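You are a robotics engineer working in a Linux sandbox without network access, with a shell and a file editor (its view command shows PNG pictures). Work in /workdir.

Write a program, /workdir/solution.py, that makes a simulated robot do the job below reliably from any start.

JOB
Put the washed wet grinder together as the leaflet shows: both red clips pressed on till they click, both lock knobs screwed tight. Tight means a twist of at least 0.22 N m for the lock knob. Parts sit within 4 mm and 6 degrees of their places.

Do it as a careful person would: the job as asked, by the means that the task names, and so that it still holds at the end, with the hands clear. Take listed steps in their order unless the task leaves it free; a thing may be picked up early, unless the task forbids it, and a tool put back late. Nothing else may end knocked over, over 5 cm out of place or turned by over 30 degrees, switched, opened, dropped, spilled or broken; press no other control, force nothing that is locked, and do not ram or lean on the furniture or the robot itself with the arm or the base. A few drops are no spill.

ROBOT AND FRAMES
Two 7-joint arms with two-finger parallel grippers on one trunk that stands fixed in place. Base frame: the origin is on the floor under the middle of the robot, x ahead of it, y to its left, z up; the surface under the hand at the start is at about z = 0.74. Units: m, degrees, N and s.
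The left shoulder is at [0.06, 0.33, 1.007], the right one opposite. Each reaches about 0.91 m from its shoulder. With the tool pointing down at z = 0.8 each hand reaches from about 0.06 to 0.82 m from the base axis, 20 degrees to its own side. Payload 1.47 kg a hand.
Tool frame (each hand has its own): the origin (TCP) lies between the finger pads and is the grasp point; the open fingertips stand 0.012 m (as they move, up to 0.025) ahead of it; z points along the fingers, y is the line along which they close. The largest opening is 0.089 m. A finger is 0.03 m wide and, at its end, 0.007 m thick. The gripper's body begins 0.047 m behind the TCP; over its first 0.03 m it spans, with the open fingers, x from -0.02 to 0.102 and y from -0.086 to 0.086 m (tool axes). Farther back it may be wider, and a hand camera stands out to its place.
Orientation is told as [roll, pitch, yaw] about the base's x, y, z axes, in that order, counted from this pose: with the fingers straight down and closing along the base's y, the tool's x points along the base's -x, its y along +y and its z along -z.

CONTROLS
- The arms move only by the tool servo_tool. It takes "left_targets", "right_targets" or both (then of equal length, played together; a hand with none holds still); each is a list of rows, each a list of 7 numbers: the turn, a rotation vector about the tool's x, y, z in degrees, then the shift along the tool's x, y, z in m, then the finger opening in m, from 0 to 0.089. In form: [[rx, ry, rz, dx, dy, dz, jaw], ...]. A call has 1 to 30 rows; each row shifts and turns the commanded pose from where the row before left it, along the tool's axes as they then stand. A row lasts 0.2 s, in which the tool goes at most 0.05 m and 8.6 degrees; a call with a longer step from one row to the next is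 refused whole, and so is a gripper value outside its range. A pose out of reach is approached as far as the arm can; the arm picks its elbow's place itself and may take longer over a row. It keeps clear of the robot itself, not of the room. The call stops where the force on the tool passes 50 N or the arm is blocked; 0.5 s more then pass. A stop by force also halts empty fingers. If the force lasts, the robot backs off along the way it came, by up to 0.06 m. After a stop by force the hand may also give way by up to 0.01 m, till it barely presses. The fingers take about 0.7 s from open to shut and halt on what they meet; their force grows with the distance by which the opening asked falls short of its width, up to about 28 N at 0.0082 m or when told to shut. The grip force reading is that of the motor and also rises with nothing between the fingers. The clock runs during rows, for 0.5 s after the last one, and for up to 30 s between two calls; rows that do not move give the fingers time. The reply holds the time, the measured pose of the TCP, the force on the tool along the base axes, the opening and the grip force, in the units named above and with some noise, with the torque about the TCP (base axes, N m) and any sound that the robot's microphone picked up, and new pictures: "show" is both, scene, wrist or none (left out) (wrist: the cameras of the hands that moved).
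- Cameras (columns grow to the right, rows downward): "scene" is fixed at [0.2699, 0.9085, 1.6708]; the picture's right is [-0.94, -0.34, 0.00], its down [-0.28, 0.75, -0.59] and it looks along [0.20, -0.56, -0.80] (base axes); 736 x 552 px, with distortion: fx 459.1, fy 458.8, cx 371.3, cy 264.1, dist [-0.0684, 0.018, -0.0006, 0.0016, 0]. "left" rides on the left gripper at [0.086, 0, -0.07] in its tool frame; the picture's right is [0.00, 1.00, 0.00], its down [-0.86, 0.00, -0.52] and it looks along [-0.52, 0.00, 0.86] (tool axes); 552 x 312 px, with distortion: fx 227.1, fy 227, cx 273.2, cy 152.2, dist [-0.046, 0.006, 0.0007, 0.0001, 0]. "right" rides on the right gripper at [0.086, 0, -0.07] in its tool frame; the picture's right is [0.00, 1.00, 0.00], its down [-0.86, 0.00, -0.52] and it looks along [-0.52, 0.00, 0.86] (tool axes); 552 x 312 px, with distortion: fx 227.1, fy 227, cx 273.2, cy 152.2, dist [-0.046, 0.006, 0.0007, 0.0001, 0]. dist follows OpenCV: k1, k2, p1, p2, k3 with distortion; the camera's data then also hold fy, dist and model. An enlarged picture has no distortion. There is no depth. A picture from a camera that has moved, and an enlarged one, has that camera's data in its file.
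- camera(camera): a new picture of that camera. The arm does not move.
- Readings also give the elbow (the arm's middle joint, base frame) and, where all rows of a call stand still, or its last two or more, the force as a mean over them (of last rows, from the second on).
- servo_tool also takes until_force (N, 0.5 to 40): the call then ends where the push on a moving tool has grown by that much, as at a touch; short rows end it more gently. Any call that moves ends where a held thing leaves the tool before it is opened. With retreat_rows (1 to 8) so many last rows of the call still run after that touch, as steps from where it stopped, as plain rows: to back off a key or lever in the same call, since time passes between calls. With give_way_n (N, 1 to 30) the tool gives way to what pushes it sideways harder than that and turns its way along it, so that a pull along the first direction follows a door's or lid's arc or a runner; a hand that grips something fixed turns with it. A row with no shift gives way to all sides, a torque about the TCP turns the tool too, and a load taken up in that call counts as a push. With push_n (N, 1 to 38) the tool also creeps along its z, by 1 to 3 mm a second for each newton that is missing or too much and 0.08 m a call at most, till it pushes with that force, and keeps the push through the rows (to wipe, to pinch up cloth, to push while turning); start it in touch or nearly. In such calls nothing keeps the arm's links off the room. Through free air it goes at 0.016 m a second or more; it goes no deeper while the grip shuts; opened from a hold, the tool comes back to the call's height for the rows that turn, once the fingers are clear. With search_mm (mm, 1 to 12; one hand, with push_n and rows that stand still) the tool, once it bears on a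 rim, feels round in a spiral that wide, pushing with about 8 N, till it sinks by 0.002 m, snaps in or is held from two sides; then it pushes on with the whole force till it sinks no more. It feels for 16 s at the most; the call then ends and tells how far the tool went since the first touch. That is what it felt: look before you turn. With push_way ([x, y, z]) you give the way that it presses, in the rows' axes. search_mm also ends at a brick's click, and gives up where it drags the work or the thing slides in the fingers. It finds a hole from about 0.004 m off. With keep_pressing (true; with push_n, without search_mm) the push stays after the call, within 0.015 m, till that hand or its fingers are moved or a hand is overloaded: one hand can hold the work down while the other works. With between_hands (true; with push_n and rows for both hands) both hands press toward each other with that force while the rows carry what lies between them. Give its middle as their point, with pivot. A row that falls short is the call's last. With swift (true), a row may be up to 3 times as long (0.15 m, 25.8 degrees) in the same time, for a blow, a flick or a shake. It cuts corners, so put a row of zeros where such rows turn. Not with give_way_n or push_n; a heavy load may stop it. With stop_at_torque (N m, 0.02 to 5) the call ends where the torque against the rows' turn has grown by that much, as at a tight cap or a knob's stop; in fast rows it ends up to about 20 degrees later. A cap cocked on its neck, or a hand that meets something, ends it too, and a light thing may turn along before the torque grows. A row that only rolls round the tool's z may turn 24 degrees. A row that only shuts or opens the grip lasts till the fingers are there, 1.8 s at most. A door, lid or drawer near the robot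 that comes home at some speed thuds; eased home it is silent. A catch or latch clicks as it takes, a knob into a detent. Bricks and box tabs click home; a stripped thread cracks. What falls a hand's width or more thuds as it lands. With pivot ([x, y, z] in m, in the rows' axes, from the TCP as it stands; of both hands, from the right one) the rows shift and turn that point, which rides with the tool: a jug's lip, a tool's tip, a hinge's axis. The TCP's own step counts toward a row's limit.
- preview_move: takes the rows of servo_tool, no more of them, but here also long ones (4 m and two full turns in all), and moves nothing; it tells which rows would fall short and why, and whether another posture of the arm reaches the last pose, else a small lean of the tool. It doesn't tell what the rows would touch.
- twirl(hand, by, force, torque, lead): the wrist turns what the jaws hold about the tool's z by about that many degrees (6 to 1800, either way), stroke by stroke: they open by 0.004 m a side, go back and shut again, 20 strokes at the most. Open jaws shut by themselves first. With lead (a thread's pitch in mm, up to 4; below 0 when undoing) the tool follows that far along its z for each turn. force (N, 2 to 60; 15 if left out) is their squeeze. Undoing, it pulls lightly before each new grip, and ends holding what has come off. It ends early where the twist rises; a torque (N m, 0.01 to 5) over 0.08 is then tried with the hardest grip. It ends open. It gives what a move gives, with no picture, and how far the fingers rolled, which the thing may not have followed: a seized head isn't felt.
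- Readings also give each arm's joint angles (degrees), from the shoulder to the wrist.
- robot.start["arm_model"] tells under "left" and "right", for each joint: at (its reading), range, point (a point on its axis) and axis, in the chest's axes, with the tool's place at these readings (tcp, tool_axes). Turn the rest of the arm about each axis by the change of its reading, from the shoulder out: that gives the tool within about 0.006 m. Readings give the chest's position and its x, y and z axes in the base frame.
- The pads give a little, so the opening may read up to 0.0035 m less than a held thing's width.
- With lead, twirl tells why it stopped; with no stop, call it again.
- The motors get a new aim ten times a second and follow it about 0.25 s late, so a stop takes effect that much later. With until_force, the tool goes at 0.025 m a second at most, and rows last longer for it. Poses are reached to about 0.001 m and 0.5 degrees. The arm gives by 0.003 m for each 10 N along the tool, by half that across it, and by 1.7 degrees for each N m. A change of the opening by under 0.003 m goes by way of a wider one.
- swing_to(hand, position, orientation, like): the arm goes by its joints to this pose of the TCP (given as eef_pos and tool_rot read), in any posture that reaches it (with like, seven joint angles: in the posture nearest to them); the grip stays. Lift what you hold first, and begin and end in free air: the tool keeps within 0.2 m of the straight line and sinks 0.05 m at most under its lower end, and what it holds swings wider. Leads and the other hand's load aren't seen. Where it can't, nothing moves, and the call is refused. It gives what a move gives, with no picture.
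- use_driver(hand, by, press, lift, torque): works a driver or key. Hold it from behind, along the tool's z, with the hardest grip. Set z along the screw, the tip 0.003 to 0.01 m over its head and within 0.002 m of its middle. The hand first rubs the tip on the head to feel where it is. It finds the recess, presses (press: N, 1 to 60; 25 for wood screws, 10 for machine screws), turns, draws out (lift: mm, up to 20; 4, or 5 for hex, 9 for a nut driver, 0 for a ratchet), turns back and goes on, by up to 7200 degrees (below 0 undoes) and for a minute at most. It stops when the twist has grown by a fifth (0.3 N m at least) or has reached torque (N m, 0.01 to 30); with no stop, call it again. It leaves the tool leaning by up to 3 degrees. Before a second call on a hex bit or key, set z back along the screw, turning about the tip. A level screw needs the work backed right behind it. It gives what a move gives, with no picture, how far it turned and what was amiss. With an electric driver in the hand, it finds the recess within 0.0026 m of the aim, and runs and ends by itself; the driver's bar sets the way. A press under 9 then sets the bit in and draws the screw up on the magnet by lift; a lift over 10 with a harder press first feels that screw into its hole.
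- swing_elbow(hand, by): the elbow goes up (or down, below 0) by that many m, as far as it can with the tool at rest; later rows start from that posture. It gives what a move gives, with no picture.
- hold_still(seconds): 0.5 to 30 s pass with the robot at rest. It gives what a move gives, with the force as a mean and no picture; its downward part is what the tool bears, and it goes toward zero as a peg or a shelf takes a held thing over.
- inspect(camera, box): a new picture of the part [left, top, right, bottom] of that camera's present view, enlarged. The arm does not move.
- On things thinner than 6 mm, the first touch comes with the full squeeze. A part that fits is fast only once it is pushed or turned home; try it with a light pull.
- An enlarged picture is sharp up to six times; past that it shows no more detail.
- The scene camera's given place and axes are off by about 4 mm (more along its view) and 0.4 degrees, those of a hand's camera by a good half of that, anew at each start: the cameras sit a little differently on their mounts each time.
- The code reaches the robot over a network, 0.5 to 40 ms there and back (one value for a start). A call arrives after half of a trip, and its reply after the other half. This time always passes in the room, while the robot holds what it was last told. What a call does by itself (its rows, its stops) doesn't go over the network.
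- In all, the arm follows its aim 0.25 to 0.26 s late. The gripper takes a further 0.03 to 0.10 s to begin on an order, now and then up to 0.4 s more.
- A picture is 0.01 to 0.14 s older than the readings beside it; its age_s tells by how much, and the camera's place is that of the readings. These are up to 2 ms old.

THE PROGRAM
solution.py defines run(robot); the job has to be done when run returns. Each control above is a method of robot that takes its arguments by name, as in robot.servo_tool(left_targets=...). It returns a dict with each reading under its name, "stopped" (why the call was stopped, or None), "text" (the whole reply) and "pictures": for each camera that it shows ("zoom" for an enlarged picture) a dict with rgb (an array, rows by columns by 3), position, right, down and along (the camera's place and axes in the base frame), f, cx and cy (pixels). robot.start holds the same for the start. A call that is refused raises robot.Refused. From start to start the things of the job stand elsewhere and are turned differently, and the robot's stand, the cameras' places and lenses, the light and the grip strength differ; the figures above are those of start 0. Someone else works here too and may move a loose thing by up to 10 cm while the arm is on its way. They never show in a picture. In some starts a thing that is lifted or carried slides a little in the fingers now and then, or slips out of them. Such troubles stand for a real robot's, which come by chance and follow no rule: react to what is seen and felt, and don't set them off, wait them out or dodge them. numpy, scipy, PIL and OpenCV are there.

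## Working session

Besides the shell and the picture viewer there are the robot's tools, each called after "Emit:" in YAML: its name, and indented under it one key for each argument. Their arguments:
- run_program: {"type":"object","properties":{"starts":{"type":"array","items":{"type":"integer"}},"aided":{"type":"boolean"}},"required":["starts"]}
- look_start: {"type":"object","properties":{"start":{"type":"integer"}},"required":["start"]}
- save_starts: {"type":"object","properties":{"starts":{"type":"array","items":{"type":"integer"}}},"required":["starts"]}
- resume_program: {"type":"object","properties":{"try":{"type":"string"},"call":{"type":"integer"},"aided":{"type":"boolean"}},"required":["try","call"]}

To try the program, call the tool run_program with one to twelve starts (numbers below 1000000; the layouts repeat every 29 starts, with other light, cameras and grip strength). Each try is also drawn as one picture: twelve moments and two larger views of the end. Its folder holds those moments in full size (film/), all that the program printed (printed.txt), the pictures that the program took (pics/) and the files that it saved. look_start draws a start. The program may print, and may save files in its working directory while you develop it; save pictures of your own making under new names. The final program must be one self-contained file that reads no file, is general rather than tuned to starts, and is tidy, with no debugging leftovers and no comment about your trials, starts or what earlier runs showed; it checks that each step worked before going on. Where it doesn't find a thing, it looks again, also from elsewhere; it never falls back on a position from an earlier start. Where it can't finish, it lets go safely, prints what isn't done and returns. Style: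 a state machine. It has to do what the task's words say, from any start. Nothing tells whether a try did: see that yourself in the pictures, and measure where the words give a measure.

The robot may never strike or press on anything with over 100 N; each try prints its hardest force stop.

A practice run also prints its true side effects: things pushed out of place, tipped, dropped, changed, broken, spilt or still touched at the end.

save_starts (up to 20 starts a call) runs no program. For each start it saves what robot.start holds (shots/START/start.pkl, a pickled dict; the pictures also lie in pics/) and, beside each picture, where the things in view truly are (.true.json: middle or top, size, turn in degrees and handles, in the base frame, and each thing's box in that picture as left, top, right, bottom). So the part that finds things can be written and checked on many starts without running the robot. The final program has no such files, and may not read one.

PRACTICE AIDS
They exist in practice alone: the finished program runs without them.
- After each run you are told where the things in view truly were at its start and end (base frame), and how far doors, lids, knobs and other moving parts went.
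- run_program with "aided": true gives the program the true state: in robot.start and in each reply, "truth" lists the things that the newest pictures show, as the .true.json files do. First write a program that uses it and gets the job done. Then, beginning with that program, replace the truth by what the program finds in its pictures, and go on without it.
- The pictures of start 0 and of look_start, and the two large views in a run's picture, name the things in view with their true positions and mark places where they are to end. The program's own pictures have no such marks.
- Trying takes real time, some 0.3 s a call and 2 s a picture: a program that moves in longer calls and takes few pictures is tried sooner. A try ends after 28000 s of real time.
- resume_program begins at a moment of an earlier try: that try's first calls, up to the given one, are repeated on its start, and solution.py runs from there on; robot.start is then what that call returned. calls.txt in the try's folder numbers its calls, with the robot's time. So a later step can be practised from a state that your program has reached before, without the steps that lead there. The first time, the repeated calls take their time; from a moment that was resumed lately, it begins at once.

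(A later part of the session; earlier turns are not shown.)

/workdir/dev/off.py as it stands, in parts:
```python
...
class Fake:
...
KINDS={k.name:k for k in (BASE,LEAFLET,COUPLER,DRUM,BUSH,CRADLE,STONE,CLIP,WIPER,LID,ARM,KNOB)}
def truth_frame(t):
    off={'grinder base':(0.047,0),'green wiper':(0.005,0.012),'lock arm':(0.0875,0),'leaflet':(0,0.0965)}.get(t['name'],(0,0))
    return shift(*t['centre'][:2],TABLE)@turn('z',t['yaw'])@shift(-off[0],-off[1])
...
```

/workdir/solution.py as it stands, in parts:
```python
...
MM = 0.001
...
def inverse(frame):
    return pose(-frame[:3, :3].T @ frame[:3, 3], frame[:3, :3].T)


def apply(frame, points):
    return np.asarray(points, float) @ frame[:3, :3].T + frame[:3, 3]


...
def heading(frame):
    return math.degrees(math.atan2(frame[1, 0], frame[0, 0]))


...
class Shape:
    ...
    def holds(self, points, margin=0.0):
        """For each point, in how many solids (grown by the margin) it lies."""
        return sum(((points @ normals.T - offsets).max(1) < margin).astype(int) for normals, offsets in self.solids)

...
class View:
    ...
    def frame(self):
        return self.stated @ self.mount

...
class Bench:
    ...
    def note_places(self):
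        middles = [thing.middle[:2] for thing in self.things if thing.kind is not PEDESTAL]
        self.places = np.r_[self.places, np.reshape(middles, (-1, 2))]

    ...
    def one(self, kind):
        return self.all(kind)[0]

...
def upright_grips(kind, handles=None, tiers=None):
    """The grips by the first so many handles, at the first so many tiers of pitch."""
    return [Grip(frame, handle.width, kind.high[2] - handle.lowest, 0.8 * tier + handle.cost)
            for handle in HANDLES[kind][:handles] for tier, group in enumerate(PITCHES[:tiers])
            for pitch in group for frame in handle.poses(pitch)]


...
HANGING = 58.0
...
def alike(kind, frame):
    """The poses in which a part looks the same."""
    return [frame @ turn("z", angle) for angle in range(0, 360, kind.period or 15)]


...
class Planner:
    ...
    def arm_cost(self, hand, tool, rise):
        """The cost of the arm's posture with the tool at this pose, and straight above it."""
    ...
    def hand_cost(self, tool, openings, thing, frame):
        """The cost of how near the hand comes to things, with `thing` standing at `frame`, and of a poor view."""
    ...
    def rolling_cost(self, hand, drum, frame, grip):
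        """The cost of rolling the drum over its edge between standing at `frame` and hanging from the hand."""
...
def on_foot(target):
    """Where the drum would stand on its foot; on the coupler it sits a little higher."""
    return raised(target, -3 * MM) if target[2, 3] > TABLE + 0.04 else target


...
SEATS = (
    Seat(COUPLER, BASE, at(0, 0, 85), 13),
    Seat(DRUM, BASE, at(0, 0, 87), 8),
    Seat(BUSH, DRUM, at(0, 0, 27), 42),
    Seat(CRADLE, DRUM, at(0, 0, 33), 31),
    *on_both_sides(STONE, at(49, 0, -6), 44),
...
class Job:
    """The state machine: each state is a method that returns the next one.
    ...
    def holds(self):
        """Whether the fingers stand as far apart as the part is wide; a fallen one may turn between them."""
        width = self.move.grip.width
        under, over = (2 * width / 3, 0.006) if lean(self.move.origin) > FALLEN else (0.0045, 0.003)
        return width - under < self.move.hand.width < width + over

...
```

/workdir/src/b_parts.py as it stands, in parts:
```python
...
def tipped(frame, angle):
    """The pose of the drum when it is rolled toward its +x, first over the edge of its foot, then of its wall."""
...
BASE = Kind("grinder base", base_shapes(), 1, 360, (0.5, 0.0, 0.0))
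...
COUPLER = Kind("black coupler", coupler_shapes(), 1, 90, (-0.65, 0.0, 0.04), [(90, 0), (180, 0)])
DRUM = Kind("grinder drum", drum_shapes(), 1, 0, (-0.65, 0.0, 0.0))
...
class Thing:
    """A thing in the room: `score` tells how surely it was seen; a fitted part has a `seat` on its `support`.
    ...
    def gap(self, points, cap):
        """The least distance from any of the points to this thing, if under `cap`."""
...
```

Emit:
run_program:
  starts: [22,23,24,25,26,27,28,99,100,125]

```text
start 22: the program ran to its end; ended at 1167 s after 698 calls; force stops 0; side effects: none; picture: runs/035_start22/film.png
truly, at the start (base frame, m): black coupler middle [0.318, 0.391, 0.748], turned -51.0 degrees; grinder drum middle [0.395, 0.585, 0.795], turned -90.0 degrees; white bush middle [0.353, 0.247, 0.746], turned 13.0 degrees; roller cradle middle [0.395, -0.091, 0.799], turned -81.0 degrees; roller stone middle [0.711, 0.037, 0.768], turned 83.0 degrees; green wiper middle [0.371, 0.755, 0.762], turned -104.0 degrees; roller stone middle [0.43, -0.316, 0.768], turned 122.0 degrees; green wiper middle [0.453, 0.747, 0.762], turned 170.0 degrees; drum lid middle [0.639, 0.635, 0.752], turned 84.0 degrees; lock arm middle [0.693, -0.156, 0.746], turned -163.0 degrees; red clip middle [0.338, 0.087, 0.749], turned 136.0 degrees; red clip middle [0.326, 0.137, 0.749], turned 136.0 degrees; lock knob middle [0.563, -0.286, 0.751], turned -176.0 degrees; lock knob middle [0.531, -0.085, 0.751], turned 5.0 degrees; grinder base middle [0.5, 0.234, 0.864], turned -90.0 degrees
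truly, at the end (base frame, m): grinder drum middle [0.502, 0.281, 0.882], turned -90.0 degrees; roller cradle middle [0.502, 0.281, 0.919], turned -91.0 degrees; roller stone middle [0.501, 0.232, 0.882], turned 90.0 degrees; roller stone middle [0.503, 0.329, 0.882], turned 90.0 degrees; green wiper middle [0.43, 0.285, 0.89], turned 89.0 degrees; drum lid middle [0.501, 0.281, 0.942], turned 84.0 degrees; lock arm middle [0.501, 0.191, 0.969], turned -90.0 degrees; red clip middle [0.501, 0.201, 0.922], turned 89.0 degrees; lock knob middle [0.533, 0.108, 0.986], turned 160.0 degrees; lock knob middle [0.467, 0.108, 0.986], turned -11.0 degrees
The grinder is put together.

start 23: the program ran to its end; ended at 3667 s after 1571 calls; force stops 0; side effects: none; picture: runs/035_start23/film.png
truly, at the start (base frame, m): black coupler middle [0.37, 0.351, 0.748], turned -69.0 degrees; grinder drum middle [0.408, 0.526, 0.795], turned -92.0 degrees; white bush middle [0.377, 0.177, 0.746], turned 145.0 degrees; roller cradle middle [0.4, -0.141, 0.799], turned -95.0 degrees; roller stone middle [0.753, 0.023, 0.768], turned 96.0 degrees; green wiper middle [0.557, 0.738, 0.762], turned -100.0 degrees; roller stone middle [0.482, -0.312, 0.768], turned 6.0 degrees; green wiper middle [0.355, 0.717, 0.762], turned -61.0 degrees; drum lid middle [0.661, 0.545, 0.752], turned 77.0 degrees; lock arm middle [0.642, -0.131, 0.746], turned -88.0 degrees; red clip middle [0.44, -0.016, 0.749], turned -57.0 degrees; red clip middle [0.39, 0.077, 0.749], turned 33.0 degrees; lock knob middle [0.373, -0.389, 0.751], turned 7.0 degrees; lock knob middle [0.59, -0.326, 0.751], turned -151.0 degrees; grinder base middle [0.55, 0.184, 0.864], turned -90.0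 degrees
truly, at the end (base frame, m): grinder drum middle [0.55, 0.23, 0.882], turned -32.0 degrees; roller cradle middle [0.419, -0.177, 0.776], turned 81.0 degrees; roller stone middle [0.753, 0.023, 0.768], turned 96.0 degrees; green wiper middle [0.557, 0.738, 0.762], turned -100.0 degrees; roller stone middle [0.482, -0.312, 0.768], turned 6.0 degrees; green wiper middle [0.355, 0.717, 0.762], turned -61.0 degrees; drum lid middle [0.661, 0.545, 0.752], turned 77.0 degrees; lock arm middle [0.642, -0.131, 0.746], turned -88.0 degrees; red clip middle [0.44, -0.016, 0.749], turned -57.0 degrees; red clip middle [0.39, 0.077, 0.749], turned 33.0 degrees; lock knob middle [0.373, -0.389, 0.751], turned 7.0 degrees; lock knob middle [0.59, -0.326, 0.751], turned -151.0 degrees
carry: stopped in row 16 (left hand): the held thing left the tool; the commanded pose is now the measured one
choose: the roller cradle wasn't found
choose: the roller cradle wasn't found
choose: the roller cradle wasn't found
choose: the roller cradle wasn't found
choose: the roller cradle wasn't found
choose: the roller cradle wasn't found
choose: the roller cradle wasn't found
choose: the roller cradle wasn't found
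choose: the roller cradle wasn't found
choose: the roller cradle wasn't found
choose: the roller cradle wasn't found
choose: the roller cradle wasn't found
choose: the roller cradle wasn't found
choose: the roller cradle wasn't found
Not done: roller cradle, roller stone, roller stone, red clip, red clip, green wiper, green wiper, drum lid, lock arm, lock knob, lock knob

start 24: the program ran to its end; ended at 1238 s after 756 calls; force stops 0; side effects: none; picture: runs/035_start24/film.png
truly, at the start (base frame, m): black coupler middle [0.26, 0.439, 0.748], turned 168.0 degrees; grinder drum middle [0.314, 0.609, 0.795], turned -90.0 degrees; white bush middle [0.253, 0.112, 0.746], turned 152.0 degrees; roller cradle middle [0.285, -0.045, 0.799], turned -92.0 degrees; roller stone middle [0.408, 0.03, 0.768], turned -90.0 degrees; green wiper middle [0.269, 0.848, 0.762], turned -89.0 degrees; roller stone middle [0.412, -0.312, 0.768], turned 2.0 degrees; green wiper middle [0.417, 0.752, 0.762], turned -173.0 degrees; drum lid middle [0.56, 0.575, 0.752], turned -88.0 degrees; lock arm middle [0.672, -0.031, 0.746], turned 1.0 degrees; red clip middle [0.506, 0.06, 0.749], turned -86.0 degrees; red clip middle [0.34, 0.081, 0.749], turned -38.0 degrees; lock knob middle [0.424, -0.108, 0.751], turned -20.0 degrees; lock knob middle [0.299, -0.204, 0.751], turned -109.0 degrees; grinder base middle [0.45, 0.284, 0.864], turned -90.0 degrees
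truly, at the end (base frame, m): grinder drum middle [0.45, 0.33, 0.882], turned -84.0 degrees; roller cradle middle [0.45, 0.33, 0.919], turned -90.0 degrees; roller stone middle [0.45, 0.282, 0.882], turned -90.0 degrees; green wiper middle [0.522, 0.326, 0.89], turned -90.0 degrees; roller stone middle [0.45, 0.38, 0.882], turned 90.0 degrees; drum lid middle [0.451, 0.33, 0.942], turned -89.0 degrees; lock arm middle [0.451, 0.241, 0.969], turned -90.0 degrees; red clip middle [0.45, 0.251, 0.922], turned -90.0 degrees; red clip middle [0.45, 0.409, 0.922], turned 90.0 degrees; lock knob middle [0.417, 0.158, 0.986], turned -45.0 degrees; lock knob middle [0.483, 0.158, 0.986], turned -139.0 degrees; grinder base middle [0.45, 0.284, 0.864], turned -90.0 degrees
carry: stopped in row 3 (right hand): the held thing left the tool; the commanded pose is now the measured one
The grinder is put together.

start 25: the program ran to its end; ended at 1178 s after 729 calls; force stops 0; side effects: none; picture: runs/035_start25/film.png
truly, at the start (base frame, m): black coupler middle [0.371, 0.439, 0.748], turned -44.0 degrees; grinder drum middle [0.413, 0.618, 0.795], turned -93.0 degrees; roller cradle middle [0.429, -0.049, 0.799], turned 178.0 degrees; roller stone middle [0.391, -0.265, 0.768], turned -151.0 degrees; green wiper middle [0.398, 0.795, 0.762], turned 33.0 degrees; roller stone middle [0.592, -0.152, 0.768], turned 10.0 degrees; green wiper middle [0.596, 0.775, 0.762], turned -68.0 degrees; drum lid middle [0.657, 0.598, 0.752], turned -82.0 degrees; lock arm middle [0.718, -0.019, 0.746], turned 169.0 degrees; red clip middle [0.318, 0.186, 0.749], turned -32.0 degrees; red clip middle [0.348, 0.34, 0.749], turned -168.0 degrees; lock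 knob middle [0.591, -0.32, 0.751], turned 20.0 degrees; lock knob middle [0.497, -0.204, 0.751], turned 163.0 degrees; grinder base middle [0.55, 0.284, 0.864], turned -90.0 degrees
truly, at the end (base frame, m): black coupler middle [0.55, 0.329, 0.833], turned 0.0 degrees; grinder drum middle [0.55, 0.33, 0.882], turned -97.0 degrees; roller cradle middle [0.549, 0.33, 0.919], turned 88.0 degrees; roller stone middle [0.551, 0.379, 0.882], turned -91.0 degrees; green wiper middle [0.478, 0.336, 0.89], turned 88.0 degrees; roller stone middle [0.547, 0.28, 0.882], turned 88.0 degrees; green wiper middle [0.62, 0.323, 0.89], turned -92.0 degrees; drum lid middle [0.55, 0.33, 0.942], turned -82.0 degrees; lock arm middle [0.55, 0.241, 0.969], turned -90.0 degrees; red clip middle [0.552, 0.409, 0.922], turned -91.0 degrees; red clip middle [0.547, 0.251, 0.922], turned -92.0 degrees; lock knob middle [0.583, 0.158, 0.986], turned -3.0 degrees; lock knob middle [0.517, 0.158, 0.986], turned 142.0 degrees
The grinder is put together.

start 26: the program ran to its end; ended at 1129 s after 665 calls; force stops 0; side effects: none; picture: runs/035_start26/film.png
truly, at the start (base frame, m): black coupler middle [0.315, 0.315, 0.748], turned 42.0 degrees; grinder drum middle [0.363, 0.495, 0.795], turned -97.0 degrees; white bush middle [0.349, 0.149, 0.746], turned -62.0 degrees; roller cradle middle [0.351, -0.105, 0.799], turned -84.0 degrees; roller stone middle [0.673, 0.154, 0.768], turned 42.0 degrees; green wiper middle [0.34, 0.753, 0.762], turned -157.0 degrees; roller stone middle [0.459, -0.314, 0.768], turned 152.0 degrees; green wiper middle [0.31, 0.666, 0.762], turned 53.0 degrees; drum lid middle [0.602, 0.534, 0.752], turned -93.0 degrees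; lock arm middle [0.589, -0.189, 0.746], turned -91.0 degrees; red clip middle [0.355, 0.1, 0.749], turned 10.0 degrees; red clip middle [0.269, 0.126, 0.749], turned -108.0 degrees; lock knob middle [0.575, -0.026, 0.751], turned 122.0 degrees; lock knob middle [0.688, 0.051, 0.751], turned 58.0 degrees; grinder base middle [0.5, 0.184, 0.864], turned -90.0 degrees
truly, at the end (base frame, m): grinder drum middle [0.5, 0.23, 0.882], turned -96.0 degrees; white bush middle [0.5, 0.231, 0.86], turned 22.0 degrees; roller cradle middle [0.499, 0.23, 0.919], turned -90.0 degrees; roller stone middle [0.499, 0.28, 0.882], turned 90.0 degrees; roller stone middle [0.5, 0.182, 0.882], turned -89.0 degrees; green wiper middle [0.428, 0.234, 0.89], turned 91.0 degrees; drum lid middle [0.499, 0.231, 0.942], turned -92.0 degrees; lock arm middle [0.5, 0.142, 0.969], turned -90.0 degrees; red clip middle [0.499, 0.31, 0.922], turned -90.0 degrees; lock knob middle [0.533, 0.058, 0.986], turned 105.0 degrees; lock knob middle [0.467, 0.058, 0.986], turned 114.0 degrees
The grinder is put together.

start 27: the program ran to its end; ended at 551 s after 319 calls; force stops 0; side effects: none; picture: runs/035_start27/film.png
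truly, at the start (base frame, m): black coupler middle [0.487, 0.289, 0.748], turned -96.0 degrees; grinder drum middle [0.549, 0.492, 0.795], turned -91.0 degrees; white bush middle [0.427, 0.162, 0.746], turned 172.0 degrees; roller cradle middle [0.549, -0.112, 0.799], turned -78.0 degrees; roller stone middle [0.862, 0.027, 0.768], turned -10.0 degrees; green wiper middle [0.525, 0.649, 0.762], turned 102.0 degrees; roller stone middle [0.657, -0.357, 0.768], turned -150.0 degrees; green wiper middle [0.707, 0.683, 0.762], turned 82.0 degrees; drum lid middle [0.78, 0.513, 0.752], turned -90.0 degrees; lock arm middle [0.757, -0.147, 0.746], turned -97.0 degrees; red clip middle [0.434, 0.207, 0.749], turned -144.0 degrees; red clip middle [0.418, 0.36, 0.749], turned 176.0 degrees; lock knob middle [0.502, 0.086, 0.751], turned -76.0 degrees; lock knob middle [0.531, -0.253, 0.751], turned 85.0 degrees; grinder base middle [0.65, 0.184, 0.864], turned -90.0 degrees
truly, at the end (base frame, m): black coupler middle [0.65, 0.23, 0.833], turned -91.0 degrees; grinder drum middle [0.549, 0.492, 0.795], turned -91.0 degrees; white bush middle [0.427, 0.162, 0.746], turned 172.0 degrees; roller cradle middle [0.549, -0.112, 0.799], turned -78.0 degrees; roller stone middle [0.862, 0.027, 0.768], turned -10.0 degrees; green wiper middle [0.437, 0.019, 0.762], turned 120.0 degrees; green wiper middle [0.707, 0.683, 0.762], turned 82.0 degrees; drum lid middle [0.78, 0.513, 0.752], turned -90.0 degrees; lock arm middle [0.757, -0.147, 0.746], turned -97.0 degrees; red clip middle [0.434, 0.207, 0.749], turned -144.0 degrees; red clip middle [0.439, -0.057, 0.749], turned -179.0 degrees; lock knob middle [0.502, 0.086, 0.751], turned -76.0 degrees; lock knob middle [0.531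, -0.253, 0.751], turned 85.0 degrees
choose: no way was found to grip the grinder drum
choose: no way was found to grip the grinder drum
choose: no way was found to grip the grinder drum
choose: no way was found to grip the grinder drum
choose: no way was found to grip the grinder drum
choose: no way was found to grip the grinder drum
choose: no way was found to grip the grinder drum
choose: no way was found to grip the grinder drum
choose: no way was found to grip the grinder drum
choose: no way was found to grip the grinder drum
choose: no way was found to grip the grinder drum
choose: no way was found to grip the grinder drum
choose: no way was found to grip the grinder drum
choose: no way was found to grip the grinder drum
choose: no way was found to grip the grinder drum
Not done: grinder drum, white bush, roller cradle, roller stone, roller stone, red clip, red clip, green wiper, green wiper, drum lid, lock arm, lock knob, lock knob

start 28: the program ran to its end; ended at 1478 s after 922 calls; force stops 0; side effects: none; picture: runs/035_start28/film.png
truly, at the start (base frame, m): black coupler middle [0.261, 0.228, 0.748], turned -80.0 degrees; grinder drum middle [0.369, 0.46, 0.795], turned -177.0 degrees; white bush middle [0.298, 0.027, 0.746], turned -49.0 degrees; roller cradle middle [0.301, -0.244, 0.799], turned -78.0 degrees; roller stone middle [0.659, -0.118, 0.768], turned 156.0 degrees; green wiper middle [0.219, 0.509, 0.762], turned 132.0 degrees; roller stone middle [0.457, -0.191, 0.768], turned -86.0 degrees; green wiper middle [0.363, 0.66, 0.762], turned 97.0 degrees; drum lid middle [0.658, 0.479, 0.752], turned 2.0 degrees; lock arm middle [0.651, 0.115, 0.746], turned 87.0 degrees; red clip middle [0.225, 0.142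, 0.749], turned 26.0 degrees; red clip middle [0.281, 0.308, 0.749], turned 80.0 degrees; lock knob middle [0.577, -0.132, 0.751], turned -57.0 degrees; lock knob middle [0.462, -0.295, 0.751], turned 46.0 degrees; grinder base middle [0.45, 0.084, 0.864], turned -90.0 degrees
truly, at the end (base frame, m): grinder drum middle [0.451, 0.13, 0.882], turned 178.0 degrees; roller cradle middle [0.452, 0.129, 0.919], turned -88.0 degrees; roller stone middle [0.451, 0.179, 0.882], turned 91.0 degrees; green wiper middle [0.523, 0.127, 0.89], turned -88.0 degrees; roller stone middle [0.453, 0.08, 0.882], turned -88.0 degrees; green wiper middle [0.38, 0.132, 0.89], turned 91.0 degrees; drum lid middle [0.451, 0.132, 0.942], turned 2.0 degrees; lock arm middle [0.45, 0.041, 0.969], turned -91.0 degrees; red clip middle [0.454, 0.05, 0.921], turned 92.0 degrees; red clip middle [0.449, 0.209, 0.923], turned 92.0 degrees; lock knob middle [0.483, -0.042, 0.986], turned -91.0 degrees; lock knob middle [0.417, -0.042, 0.986], turned 21.0 degrees
carry: stopped in row 7 (right hand): the held thing left the tool; the commanded pose is now the measured one
carry: stopped in row 10 (right hand): the held thing left the tool; the commanded pose is now the measured one
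The grinder is put together.

start 99: the program ran to its end; ended at 1492 s after 902 calls; force stops 0; side effects: none; picture: runs/035_start99/film.png
truly, at the start (base frame, m): black coupler middle [0.337, 0.179, 0.748], turned 94.0 degrees; grinder drum middle [0.373, 0.485, 0.795], turned -96.0 degrees; white bush middle [0.318, 0.022, 0.746], turned 149.0 degrees; roller cradle middle [0.338, -0.135, 0.799], turned -90.0 degrees; roller stone middle [0.674, -0.013, 0.768], turned 84.0 degrees; green wiper middle [0.373, 0.742, 0.762], turned 75.0 degrees; roller stone middle [0.343, -0.353, 0.768], turned -173.0 degrees; green wiper middle [0.425, 0.679, 0.762], turned -167.0 degrees; drum lid middle [0.711, 0.565, 0.752], turned 23.0 degrees; lock arm middle [0.699, -0.219, 0.746], turned 16.0 degrees; red clip middle [0.275, 0.259, 0.749], turned -175.0 degrees; red clip middle [0.307, 0.063, 0.749], turned 103.0 degrees; lock knob middle [0.533, -0.229, 0.751], turned 81.0 degrees; lock knob middle [0.497, -0.086, 0.751], turned -142.0 degrees; grinder base middle [0.5, 0.134, 0.864], turned -90.0 degrees
truly, at the end (base frame, m): grinder drum middle [0.501, 0.181, 0.882], turned -93.0 degrees; roller cradle middle [0.5, 0.18, 0.919], turned -89.0 degrees; roller stone middle [0.499, 0.229, 0.882], turned 91.0 degrees; green wiper middle [0.429, 0.183, 0.89], turned 91.0 degrees; roller stone middle [0.502, 0.131, 0.882], turned -89.0 degrees; green wiper middle [0.571, 0.179, 0.89], turned -89.0 degrees; drum lid middle [0.5, 0.18, 0.942], turned 22.0 degrees; lock arm middle [0.499, 0.091, 0.969], turned -90.0 degrees; red clip middle [0.498, 0.26, 0.922], turned 92.0 degrees; red clip middle [0.502, 0.101, 0.922], turned 91.0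 degrees; lock knob middle [0.533, 0.008, 0.986], turned 63.0 degrees; lock knob middle [0.467, 0.008, 0.986], turned -165.0 degrees
carry: stopped in row 3 (left hand): the held thing left the tool; the commanded pose is now the measured one
carry: stopped in row 8 (left hand): the held thing left the tool; the commanded pose is now the measured one
carry: stopped in row 10 (right hand): the held thing left the tool; the commanded pose is now the measured one
choose: no way was found to grip the roller stone
The grinder is put together.

start 100: the program ran to its end; ended at 1263 s after 766 calls; force stops 0; side effects: none; picture: runs/035_start100/film.png
truly, at the start (base frame, m): black coupler middle [0.423, 0.313, 0.748], turned -12.0 degrees; grinder drum middle [0.495, 0.57, 0.795], turned -88.0 degrees; white bush middle [0.434, 0.407, 0.746], turned 151.0 degrees; roller cradle middle [0.435, -0.09, 0.799], turned -85.0 degrees; roller stone middle [0.558, -0.02, 0.768], turned -90.0 degrees; green wiper middle [0.481, 0.799, 0.762], turned -174.0 degrees; roller stone middle [0.61, -0.347, 0.768], turned -153.0 degrees; green wiper middle [0.441, 0.737, 0.762], turned 32.0 degrees; drum lid middle [0.824, 0.664, 0.752], turned 89.0 degrees; lock arm middle [0.722, -0.105, 0.746], turned -2.0 degrees; red clip middle [0.432, 0.157, 0.749], turned 16.0 degrees; red clip middle [0.437, 0.089, 0.749], turned 146.0 degrees; lock knob middle [0.58, -0.249, 0.751], turned 33.0 degrees; lock knob middle [0.651, -0.242, 0.751], turned -105.0 degrees; grinder base middle [0.6, 0.234, 0.864], turned -90.0 degrees
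truly, at the end (base frame, m): grinder drum middle [0.6, 0.28, 0.882], turned -88.0 degrees; roller cradle middle [0.6, 0.28, 0.919], turned -90.0 degrees; roller stone middle [0.601, 0.23, 0.882], turned -90.0 degrees; green wiper middle [0.529, 0.284, 0.89], turned 89.0 degrees; drum lid middle [0.6, 0.28, 0.942], turned 106.0 degrees; lock arm middle [0.601, 0.191, 0.969], turned -90.0 degrees; red clip middle [0.6, 0.2, 0.922], turned 90.0 degrees; lock knob middle [0.633, 0.108, 0.986], turned 10.0 degrees; lock knob middle [0.567, 0.108, 0.986], turned -135.0 degrees
take: the fingers missed the drum lid
The grinder is put together.

start 125: the program ran to its end; ended at 1306 s after 815 calls; force stops 0; side effects: none; picture: runs/035_start125/film.png
truly, at the start (base frame, m): black coupler middle [0.268, 0.066, 0.748], turned 92.0 degrees; grinder drum middle [0.352, 0.515, 0.795], turned -90.0 degrees; white bush middle [0.22, 0.252, 0.746], turned 109.0 degrees; roller cradle middle [0.299, -0.106, 0.799], turned -87.0 degrees; roller stone middle [0.36, -0.299, 0.768], turned -92.0 degrees; green wiper middle [0.569, 0.71, 0.762], turned 157.0 degrees; roller stone middle [0.64, 0.047, 0.768], turned 82.0 degrees; green wiper middle [0.389, 0.778, 0.762], turned -13.0 degrees; drum lid middle [0.602, 0.545, 0.752], turned -90.0 degrees; lock arm middle [0.542, -0.131, 0.746], turned -23.0 degrees; red clip middle [0.284, 0.127, 0.749], turned 178.0 degrees; red clip middle [0.299, 0.274, 0.749], turned 122.0 degrees; lock knob middle [0.496, -0.272, 0.751], turned -135.0 degrees; lock knob middle [0.287, -0.291, 0.751], turned -176.0 degrees; grinder base middle [0.45, 0.184, 0.864], turned -90.0 degrees
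truly, at the end (base frame, m): grinder drum middle [0.45, 0.231, 0.882], turned -84.0 degrees; roller cradle middle [0.45, 0.23, 0.919], turned -93.0 degrees; roller stone middle [0.448, 0.181, 0.882], turned -93.0 degrees; green wiper middle [0.379, 0.239, 0.89], turned 87.0 degrees; roller stone middle [0.454, 0.279, 0.882], turned 87.0 degrees; green wiper middle [0.521, 0.222, 0.89], turned -94.0 degrees; drum lid middle [0.449, 0.23, 0.942], turned -89.0 degrees; lock arm middle [0.451, 0.141, 0.969], turned -90.0 degrees; red clip middle [0.446, 0.151, 0.922], turned 86.0 degrees; red clip middle [0.455, 0.31, 0.922], turned -93.0 degrees; lock knob middle [0.417, 0.058, 0.986], turned -156.0 degrees; lock knob middle [0.483, 0.058, 0.986], turned -110.0 degrees
approach: there is no way to the white bush
carry: stopped in row 1 (left hand): the held thing left the tool; the commanded pose is now the measured one
The grinder is put together.
```

```bash
cd /workdir && cp solution.py solution_035.py && cp -r src src_old10 && export OMP_NUM_THREADS=1 OPENBLAS_NUM_THREADS=1 && for s in 22 23 26 27 28 99; do stat -c '%y %n' runs/035_start$s/film.png; done; cat > /tmp/d27.py <<'E'
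exec(open('/workdir/dev/off.py').read())
import re
TXT="black coupler middle [0.487, 0.289, 0.748], turned -96.0 degrees; grinder drum middle [0.549, 0.492, 0.795], turned -91.0 degrees; white bush middle [0.427, 0.162, 0.746], turned 172.0 degrees; roller cradle middle [0.549, -0.112, 0.799], turned -78.0 degrees; roller stone middle [0.862, 0.027, 0.768], turned -10.0 degrees; green wiper middle [0.525, 0.649, 0.762], turned 102.0 degrees; roller stone middle [0.657, -0.357, 0.768], turned -150.0 degrees; green wiper middle [0.707, 0.683, 0.762], turned 82.0 degrees; drum lid middle [0.78, 0.513, 0.752], turned -90.0 degrees; lock arm middle [0.757, -0.147, 0.746], turned -97.0 degrees; red clip middle [0.434, 0.207, 0.749], turned -144.0 degrees; red clip middle [0.418, 0.36, 0.749], turned 176.0 degrees; lock knob middle [0.502, 0.086, 0.751], turned -76.0 degrees; lock knob middle [0.531, -0.253, 0.751], turned 85.0 degrees; grinder base middle [0.65, 0.184, 0.864], turned -90.0 degrees"
def make():
    job=Job(Fake(27))
    for n,c,y in re.findall(r'([a-z ]+) middle \[(.*?)\], turned (\S+)',TXT):
        n=n.strip();job.bench.things.append(Thing(KINDS[n],truth_frame(dict(name=n,centre=eval(c),yaw=float(y)))))
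    job.bench.note_places()
    for h in job.rig.hands: h.calibrated=True
    return job
if __name__=='__main__':
    job=make();b=job.bench;P=job.planner;drum=b.one(DRUM);c=b.one(COUPLER);c.frame=b.one(BASE).frame@SEATS[0].frame
    print([h.shoulder for h in job.rig.hands])
    for hand in job.rig.hands:
      for gi,grip in enumerate(upright_grips(DRUM,1,1)):
        print(hand.side,gi,'up',[round(float(P.rolling_cost(hand,drum,f,grip)),1) for f in alike(DRUM,drum.frame)])
        T=[on_foot(f) for f in alike(DRUM,b.one(BASE).frame@SEATS[1].frame)]
        print(hand.side,gi,'down',[round(float(P.rolling_cost(hand,drum,f,grip)),1) for f in T])
        if hand.side=='left':
          for f in T:
            edge=apply(f,[0.104,0,-0.02]);borne=BASE.bulk.holds(apply(inverse(b.one(BASE).frame),[edge]),-0.011)[0]
            print('  ',round(heading(f)),borne,round(P.hand_cost(f@grip.frame,(0.004,0.024),drum,f),1),[round(float(P.arm_cost(hand,tipped(f,a)@grip.frame,0.1)),1) for a in np.linspace(0,HANGING,4)],[round(float(P.arm_cost(hand,tipped(f,a)@grip.frame,0.04)),1) for a in np.linspace(0,HANGING,4)],[round(b.gap((lambda p:p[p[:,2]>f[2,3]+.025])(apply(tipped(f,a),DRUM.bulk.point)),[drum,c],0.025)/MM) for a in np.linspace(0,HANGING,4)])
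E
grep -n "def cradle_shapes" -A22 src/b_parts.py; grep -n "class Kind" -A32 src/b_parts.py; grep -n "def tipped" -A8 src/*.py; ls runs/035_start23/ runs/035_start23/film
```

```text
1970-01-01 00:00:00.000000000 +0000 runs/035_start22/film.png
1970-01-01 00:00:00.000000000 +0000 runs/035_start23/film.png
1970-01-01 00:00:00.000000000 +0000 runs/035_start26/film.png
1970-01-01 00:00:00.000000000 +0000 runs/035_start27/film.png
1970-01-01 00:00:00.000000000 +0000 runs/035_start28/film.png
1970-01-01 00:00:00.000000000 +0000 runs/035_start99/film.png
82:def cradle_shapes():
83-    look, bulk = Shape(3), Shape(8)
84-    for side in (-1, 1):
85-        look.box(-85, 85, side * 27, side * 32.4, 0, 7.4).box(side * 73.5, side * 85, -27, 27, 0, 7.4)
86-        look.box(-7.9, 7.9, side * 12.8, side * 68, 0, 7.4)
87-        peg = square(3.45, 0, side * 60)
88-        look.loft([(peg, 7.4), (peg, 31.8), (square(2.3, 0, side * 60), 34.3)])
89-        look.box(side * 82, side * 85, -4.5, 4.5, 7.4, 61.3).box(side * 73.5, side * 82, -4.5, 4.5, 7.4, 16)
90-        look.box(side * 9, side * 24.5, -4.6, 4.6, 5.5, 16)
91-        for x0, x1, z0, z1 in ((73.5, 85, 7.4, 61.3), (7, 24.5, 5.5, 39.8)):
92-            for y in (-1, 1):
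93-                cheek, mouth = (rectangle(side * x0, side * x1, y * inner, y * 10.45) for inner in (4.6, 7))
94-                look.loft([(cheek, z0), (cheek, z1 - 4.4), (mouth, z1)])
95-        bulk.box(side * 73.5, side * 85, -10.5, 10.5, 0, 61.5).prism(square(4, 0, side * 60), 0, 34.5)
96-    look.prism(circle(13.5, count=24), 5.5, 39.8).prism(circle(10, count=24), 39.8, 101.5)
97-    look.spacing = 1.5 * MM
98-    tang = rectangle(-9, 9, -4, 4)
99-    look.loft([(tang, 101.5), (tang, 115), (rectangle(-7.2, 7.2, -2.1, 2.1), 118)])
100-    bulk.box(-85, 85, -32.5, 32.5, 0, 7.5).box(-8, 8, -68, 68, 0, 7.5).box(-24.5, 24.5, -13.5, 13.5, 0, 40)
101-    return look, bulk.prism(disc(10), 40, 118)
102-
103-
104-def stone_shapes():
146:class Kind:
147-    """A sort of part: `look` is its shape for the cameras, `bulk` for clearance; it repeats every `period` degrees.
148-
149-    `tint` is its colour against the worktop: log ratios of brightness, red to green and blue to green.
150-    `falls` are the ways (tilt, roll) in which it may come to lie if it is dropped."""
151-
152-    def __init__(self, name, shapes, count, period, tint, falls=()):
153-        self.name, self.count, self.period, self.tint = name, count, period, np.array(tint)
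154-        self.look, self.bulk = shapes
155-        corners = np.concatenate(self.bulk.corners)
156-        self.low, self.high = corners.min(0), corners.max(0)
157-        self.middle = (self.low + self.high) / 2
158-        self.radius = float(np.linalg.norm((corners - self.middle)[:, :2], axis=1).max())
159-        self.box = np.array(list(itertools.product(*zip(self.low, self.high))))
160-        self.hull = np.concatenate(self.look.corners) if falls else corners
161-        self.rests = [np.eye(4)] + [self.resting(tilt, roll) for tilt, roll in falls]
162-
163-    def resting(self, tilt, roll):
164-        """Its pose on a surface when it is rolled about its own z, then tilted about y."""
165-        frame = turn("y", tilt) @ turn("z", roll)
166-        return raised(frame, -apply(frame, self.hull)[:, 2].min())
167-
168-
169-BASE = Kind("grinder base", base_shapes(), 1, 360, (0.5, 0.0, 0.0))
170-LEAFLET = Kind("leaflet", leaflet_shapes(), 1, 360, (0.2, 0.0, 0.0))
171-COUPLER = Kind("black coupler", coupler_shapes(), 1, 90, (-0.65, 0.0, 0.04), [(90, 0), (180, 0)])
172-DRUM = Kind("grinder drum", drum_shapes(), 1, 0, (-0.65, 0.0, 0.0))
173-BUSH = Kind("white bush", bush_shapes(), 1, 0, (0.25, 0.0, 0.0), [(90, 0)])
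174-CRADLE = Kind("roller cradle", cradle_shapes(), 1, 180, (-0.45, -0.38, 0.45))
175-STONE = Kind("roller stone", stone_shapes(), 2, 180, (-0.4, 0.0, 0.02), [(68.1, 0)])
176-CLIP = Kind("red clip", clip_shapes(), 2, 180, (-0.4, 0.92, 0.0), [(90, 0), (90, 90), (180, 0)])
177-WIPER = Kind("green wiper", wiper_shapes(), 2, 360, (-0.55, -0.45, -0.27),
178-             [(90, 90), (90, 180), (90, -135.7), (90, 12.1), (180, 0)])
src/b_parts.py:69:def tipped(frame, angle):
src/b_parts.py-70-    """The pose of the drum when it is rolled toward its +x, first over the edge of its foot, then of its wall."""
src/b_parts.py-71-    radius, height = DRUM_FOOT
src/b_parts.py-72-    knee = math.degrees(math.atan2(height, 102 - radius))
src/b_parts.py-73-    for edge, share in ((at(radius, 0, 0), min(angle, knee)), (at(102, 0, height), max(0, angle - knee))):
src/b_parts.py-74-        frame = frame @ edge @ turn("y", share) @ inverse(edge)
src/b_parts.py-75-    return frame
src/b_parts.py-76-
src/b_parts.py-77-
runs/035_start23/:
calls.txt
film
film.png
pics
printed.txt
solution.py

runs/035_start23/film:
00_0s.png
01_79s.png
02_137s.png
03_276s.png
04_567s.png
05_920s.png
06_1150s.png
07_1592s.png
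08_2185s.png
09_2852s.png
10_3160s.png
11_3667s.png
```

Emit:
save_starts:
  starts: [27]

```text
shots/27: start.pkl, pics/000_scene.true.json, pics/000_right.true.json, pics/000_left.true.json
```

```bash
cd /workdir && export OMP_NUM_THREADS=1 OPENBLAS_NUM_THREADS=1 && timeout 60 python /tmp/d27.py
```

```text
[array([0.060166, 0.329988, 1.007   ]), array([ 0.060034, -0.330012,  1.007   ])]
left 0 up [inf, inf, inf, inf, inf, inf, inf, inf, inf, inf, inf, inf, inf, inf, inf, 1.1, 0.3, 0.4, 1.0, 1.0, inf, inf, inf, inf]
left 0 down [inf, inf, inf, inf, inf, inf, inf, inf, inf, inf, inf, inf, inf, inf, inf, inf, inf, inf, inf, inf, inf, inf, inf, inf]
   -90 1 0.0 [inf, inf, inf, inf] [inf, inf, inf, inf] [13, -1, -29, -36]
   -75 1 0.0 [inf, inf, inf, inf] [inf, 1.1, inf, inf] [13, 0, -28, -36]
   -60 1 0.0 [0.9, 0.7, inf, inf] [0.9, 0.4, inf, inf] [13, 3, -24, -36]
   -45 1 0.0 [0.2, 0.6, inf, inf] [0.2, 0.0, inf, inf] [13, 8, -16, -29]
   -30 1 0.0 [0.0, 1.0, inf, inf] [0.0, 0.0, inf, inf] [13, 14, -4, -9]
   -15 1 0.0 [0.0, 1.3, inf, inf] [0.0, 0.0, inf, inf] [13, 23, 12, 12]
   0 0 0.0 [0.0, 1.2, inf, inf] [0.0, 0.0, inf, inf] [13, 25, 25, 25]
   15 1 0.0 [0.0, 0.9, inf, inf] [0.0, 0.0, inf, inf] [13, 25, 25, 25]
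   30 1 0.0 [0.0, 0.4, inf, inf] [0.0, 0.0, inf, inf] [13, 25, 25, 25]
   45 1 0.0 [0.0, 0.1, inf, inf] [0.0, 0.0, inf, inf] [13, 25, 25, 25]
   60 1 inf [0.0, 0.0, inf, inf] [0.0, 0.0, inf, inf] [13, 25, 25, 25]
   75 1 inf [0.0, 0.0, 1.7, inf] [0.0, 0.0, 0.0, inf] [13, 25, 25, 25]
   90 1 inf [0.0, 0.0, 0.0, 0.0] [0.0, 0.0, 0.0, 0.0] [13, 25, 25, 25]
   105 1 inf [0.4, 0.0, 0.0, 0.1] [0.0, 0.0, 0.0, 0.1] [13, 25, 25, 25]
   120 1 inf [inf, 0.0, 0.0, 0.3] [0.2, 0.0, 0.0, 0.3] [13, 25, 25, 25]
   135 1 0.0 [inf, 0.0, 0.0, 0.7] [1.9, 0.0, 0.0, 0.7] [13, 25, 25, 25]
   150 1 0.0 [inf, 0.0, 0.0, 1.5] [inf, 0.0, 0.0, 1.5] [13, 25, 25, 25]
   165 1 0.0 [inf, 0.0, 0.0, 0.9] [inf, 0.0, 0.0, 0.9] [13, 25, 25, 25]
   180 0 0.0 [inf, 0.0, 0.0, 1.5] [inf, 0.0, 0.0, inf] [13, 25, 25, 25]
   -165 1 0.0 [inf, 0.0, 0.8, inf] [inf, 0.0, 0.8, inf] [13, 23, 12, 12]
   -150 1 0.0 [inf, 0.3, inf, inf] [1.3, 0.3, inf, inf] [13, 14, -4, -9]
   -135 1 0.0 [2.7, inf, inf, inf] [0.4, inf, inf, inf] [13, 8, -16, -29]
   -120 1 0.0 [1.2, inf, inf, inf] [1.1, inf, inf, inf] [13, 3, -24, -36]
   -105 1 0.0 [inf, inf, inf, inf] [inf, inf, inf, inf] [13, 0, -28, -36]
left 1 up [inf, inf, inf, inf, inf, inf, inf, inf, inf, inf, inf, inf, inf, inf, inf, inf, inf, inf, inf, 1.0, 1.2, inf, inf, inf]
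left 1 down [inf, inf, inf, inf, inf, inf, inf, inf, inf, inf, inf, inf, inf, inf, inf, inf, inf, inf, inf, inf, inf, inf, inf, inf]
   -90 1 0.0 [0.0, 0.0, inf, inf] [0.0, 0.0, 0.2, inf] [13, -1, -29, -36]
   -75 1 0.0 [0.0, 0.0, inf, inf] [0.0, 0.0, inf, inf] [13, 0, -28, -36]
   -60 1 0.0 [0.0, 0.2, inf, inf] [0.0, 0.0, inf, inf] [13, 3, -24, -36]
   -45 1 0.0 [0.0, 0.5, inf, inf] [0.0, 0.0, inf, inf] [13, 8, -16, -29]
   -30 1 0.0 [0.0, 1.0, inf, inf] [0.0, 0.0, inf, inf] [13, 14, -4, -9]
   -15 1 0.0 [0.0, 1.3, inf, inf] [0.0, 0.0, inf, inf] [13, 23, 12, 12]
   0 0 0.0 [0.0, 1.2, inf, inf] [0.0, 0.0, inf, inf] [13, 25, 25, 25]
   15 1 0.0 [0.0, 0.9, inf, inf] [0.0, 0.0, inf, inf] [13, 25, 25, 25]
   30 1 0.0 [0.3, 0.6, inf, inf] [0.3, 0.1, inf, inf] [13, 25, 25, 25]
   45 1 0.0 [inf, 0.8, inf, inf] [inf, 0.5, inf, inf] [13, 25, 25, 25]
   60 1 inf [inf, inf, inf, inf] [inf, inf, inf, inf] [13, 25, 25, 25]
   75 1 inf [inf, inf, inf, inf] [inf, inf, inf, inf] [13, 25, 25, 25]
   90 1 inf [inf, inf, inf, inf] [inf, inf, inf, inf] [13, 25, 25, 25]
   105 1 inf [1.3, inf, inf, inf] [0.8, inf, inf, inf] [13, 25, 25, 25]
   120 1 inf [inf, 1.0, inf, inf] [0.4, 1.0, inf, inf] [13, 25, 25, 25]
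   135 1 0.0 [inf, 0.2, inf, inf] [1.9, 0.2, inf, inf] [13, 25, 25, 25]
   150 1 0.0 [inf, 0.0, 0.4, inf] [inf, 0.0, 0.4, inf] [13, 25, 25, 25]
   165 1 0.0 [inf, 0.0, 0.0, 0.9] [inf, 0.0, 0.0, 1.1] [13, 25, 25, 25]
   180 0 0.0 [inf, 0.0, 0.0, 0.8] [inf, 0.0, 0.0, 0.8] [13, 25, 25, 25]
   -165 1 0.0 [inf, 0.0, 0.0, 1.2] [inf, 0.0, 0.0, 1.2] [13, 23, 12, 12]
   -150 1 0.0 [inf, 0.0, 0.0, 0.6] [1.3, 0.0, 0.0, 0.6] [13, 14, -4, -9]
   -135 1 0.0 [2.4, 0.0, 0.0, 0.3] [0.1, 0.0, 0.0, 0.3] [13, 8, -16, -29]
   -120 1 0.0 [0.2, 0.0, 0.0, 0.1] [0.0, 0.0, 0.0, 0.1] [13, 3, -24, -36]
   -105 1 0.0 [0.0, 0.0, 0.0, 0.5] [0.0, 0.0, 0.0, 0.0] [13, 0, -28, -36]
right 0 up [inf, inf, inf, inf, inf, inf, inf, inf, inf, inf, inf, inf, inf, inf, inf, inf, inf, inf, inf, inf, inf, inf, inf, inf]
right 0 down [inf, inf, inf, inf, inf, inf, inf, inf, inf, inf, inf, inf, inf, inf, inf, inf, inf, inf, inf, inf, inf, inf, inf, inf]
right 1 up [inf, inf, inf, inf, inf, inf, inf, inf, inf, inf, inf, inf, inf, inf, inf, inf, inf, inf, inf, inf, inf, inf, inf, inf]
right 1 down [inf, inf, inf, inf, inf, inf, inf, inf, inf, inf, inf, inf, inf, inf, inf, inf, inf, inf, inf, inf, inf, inf, inf, inf]
```

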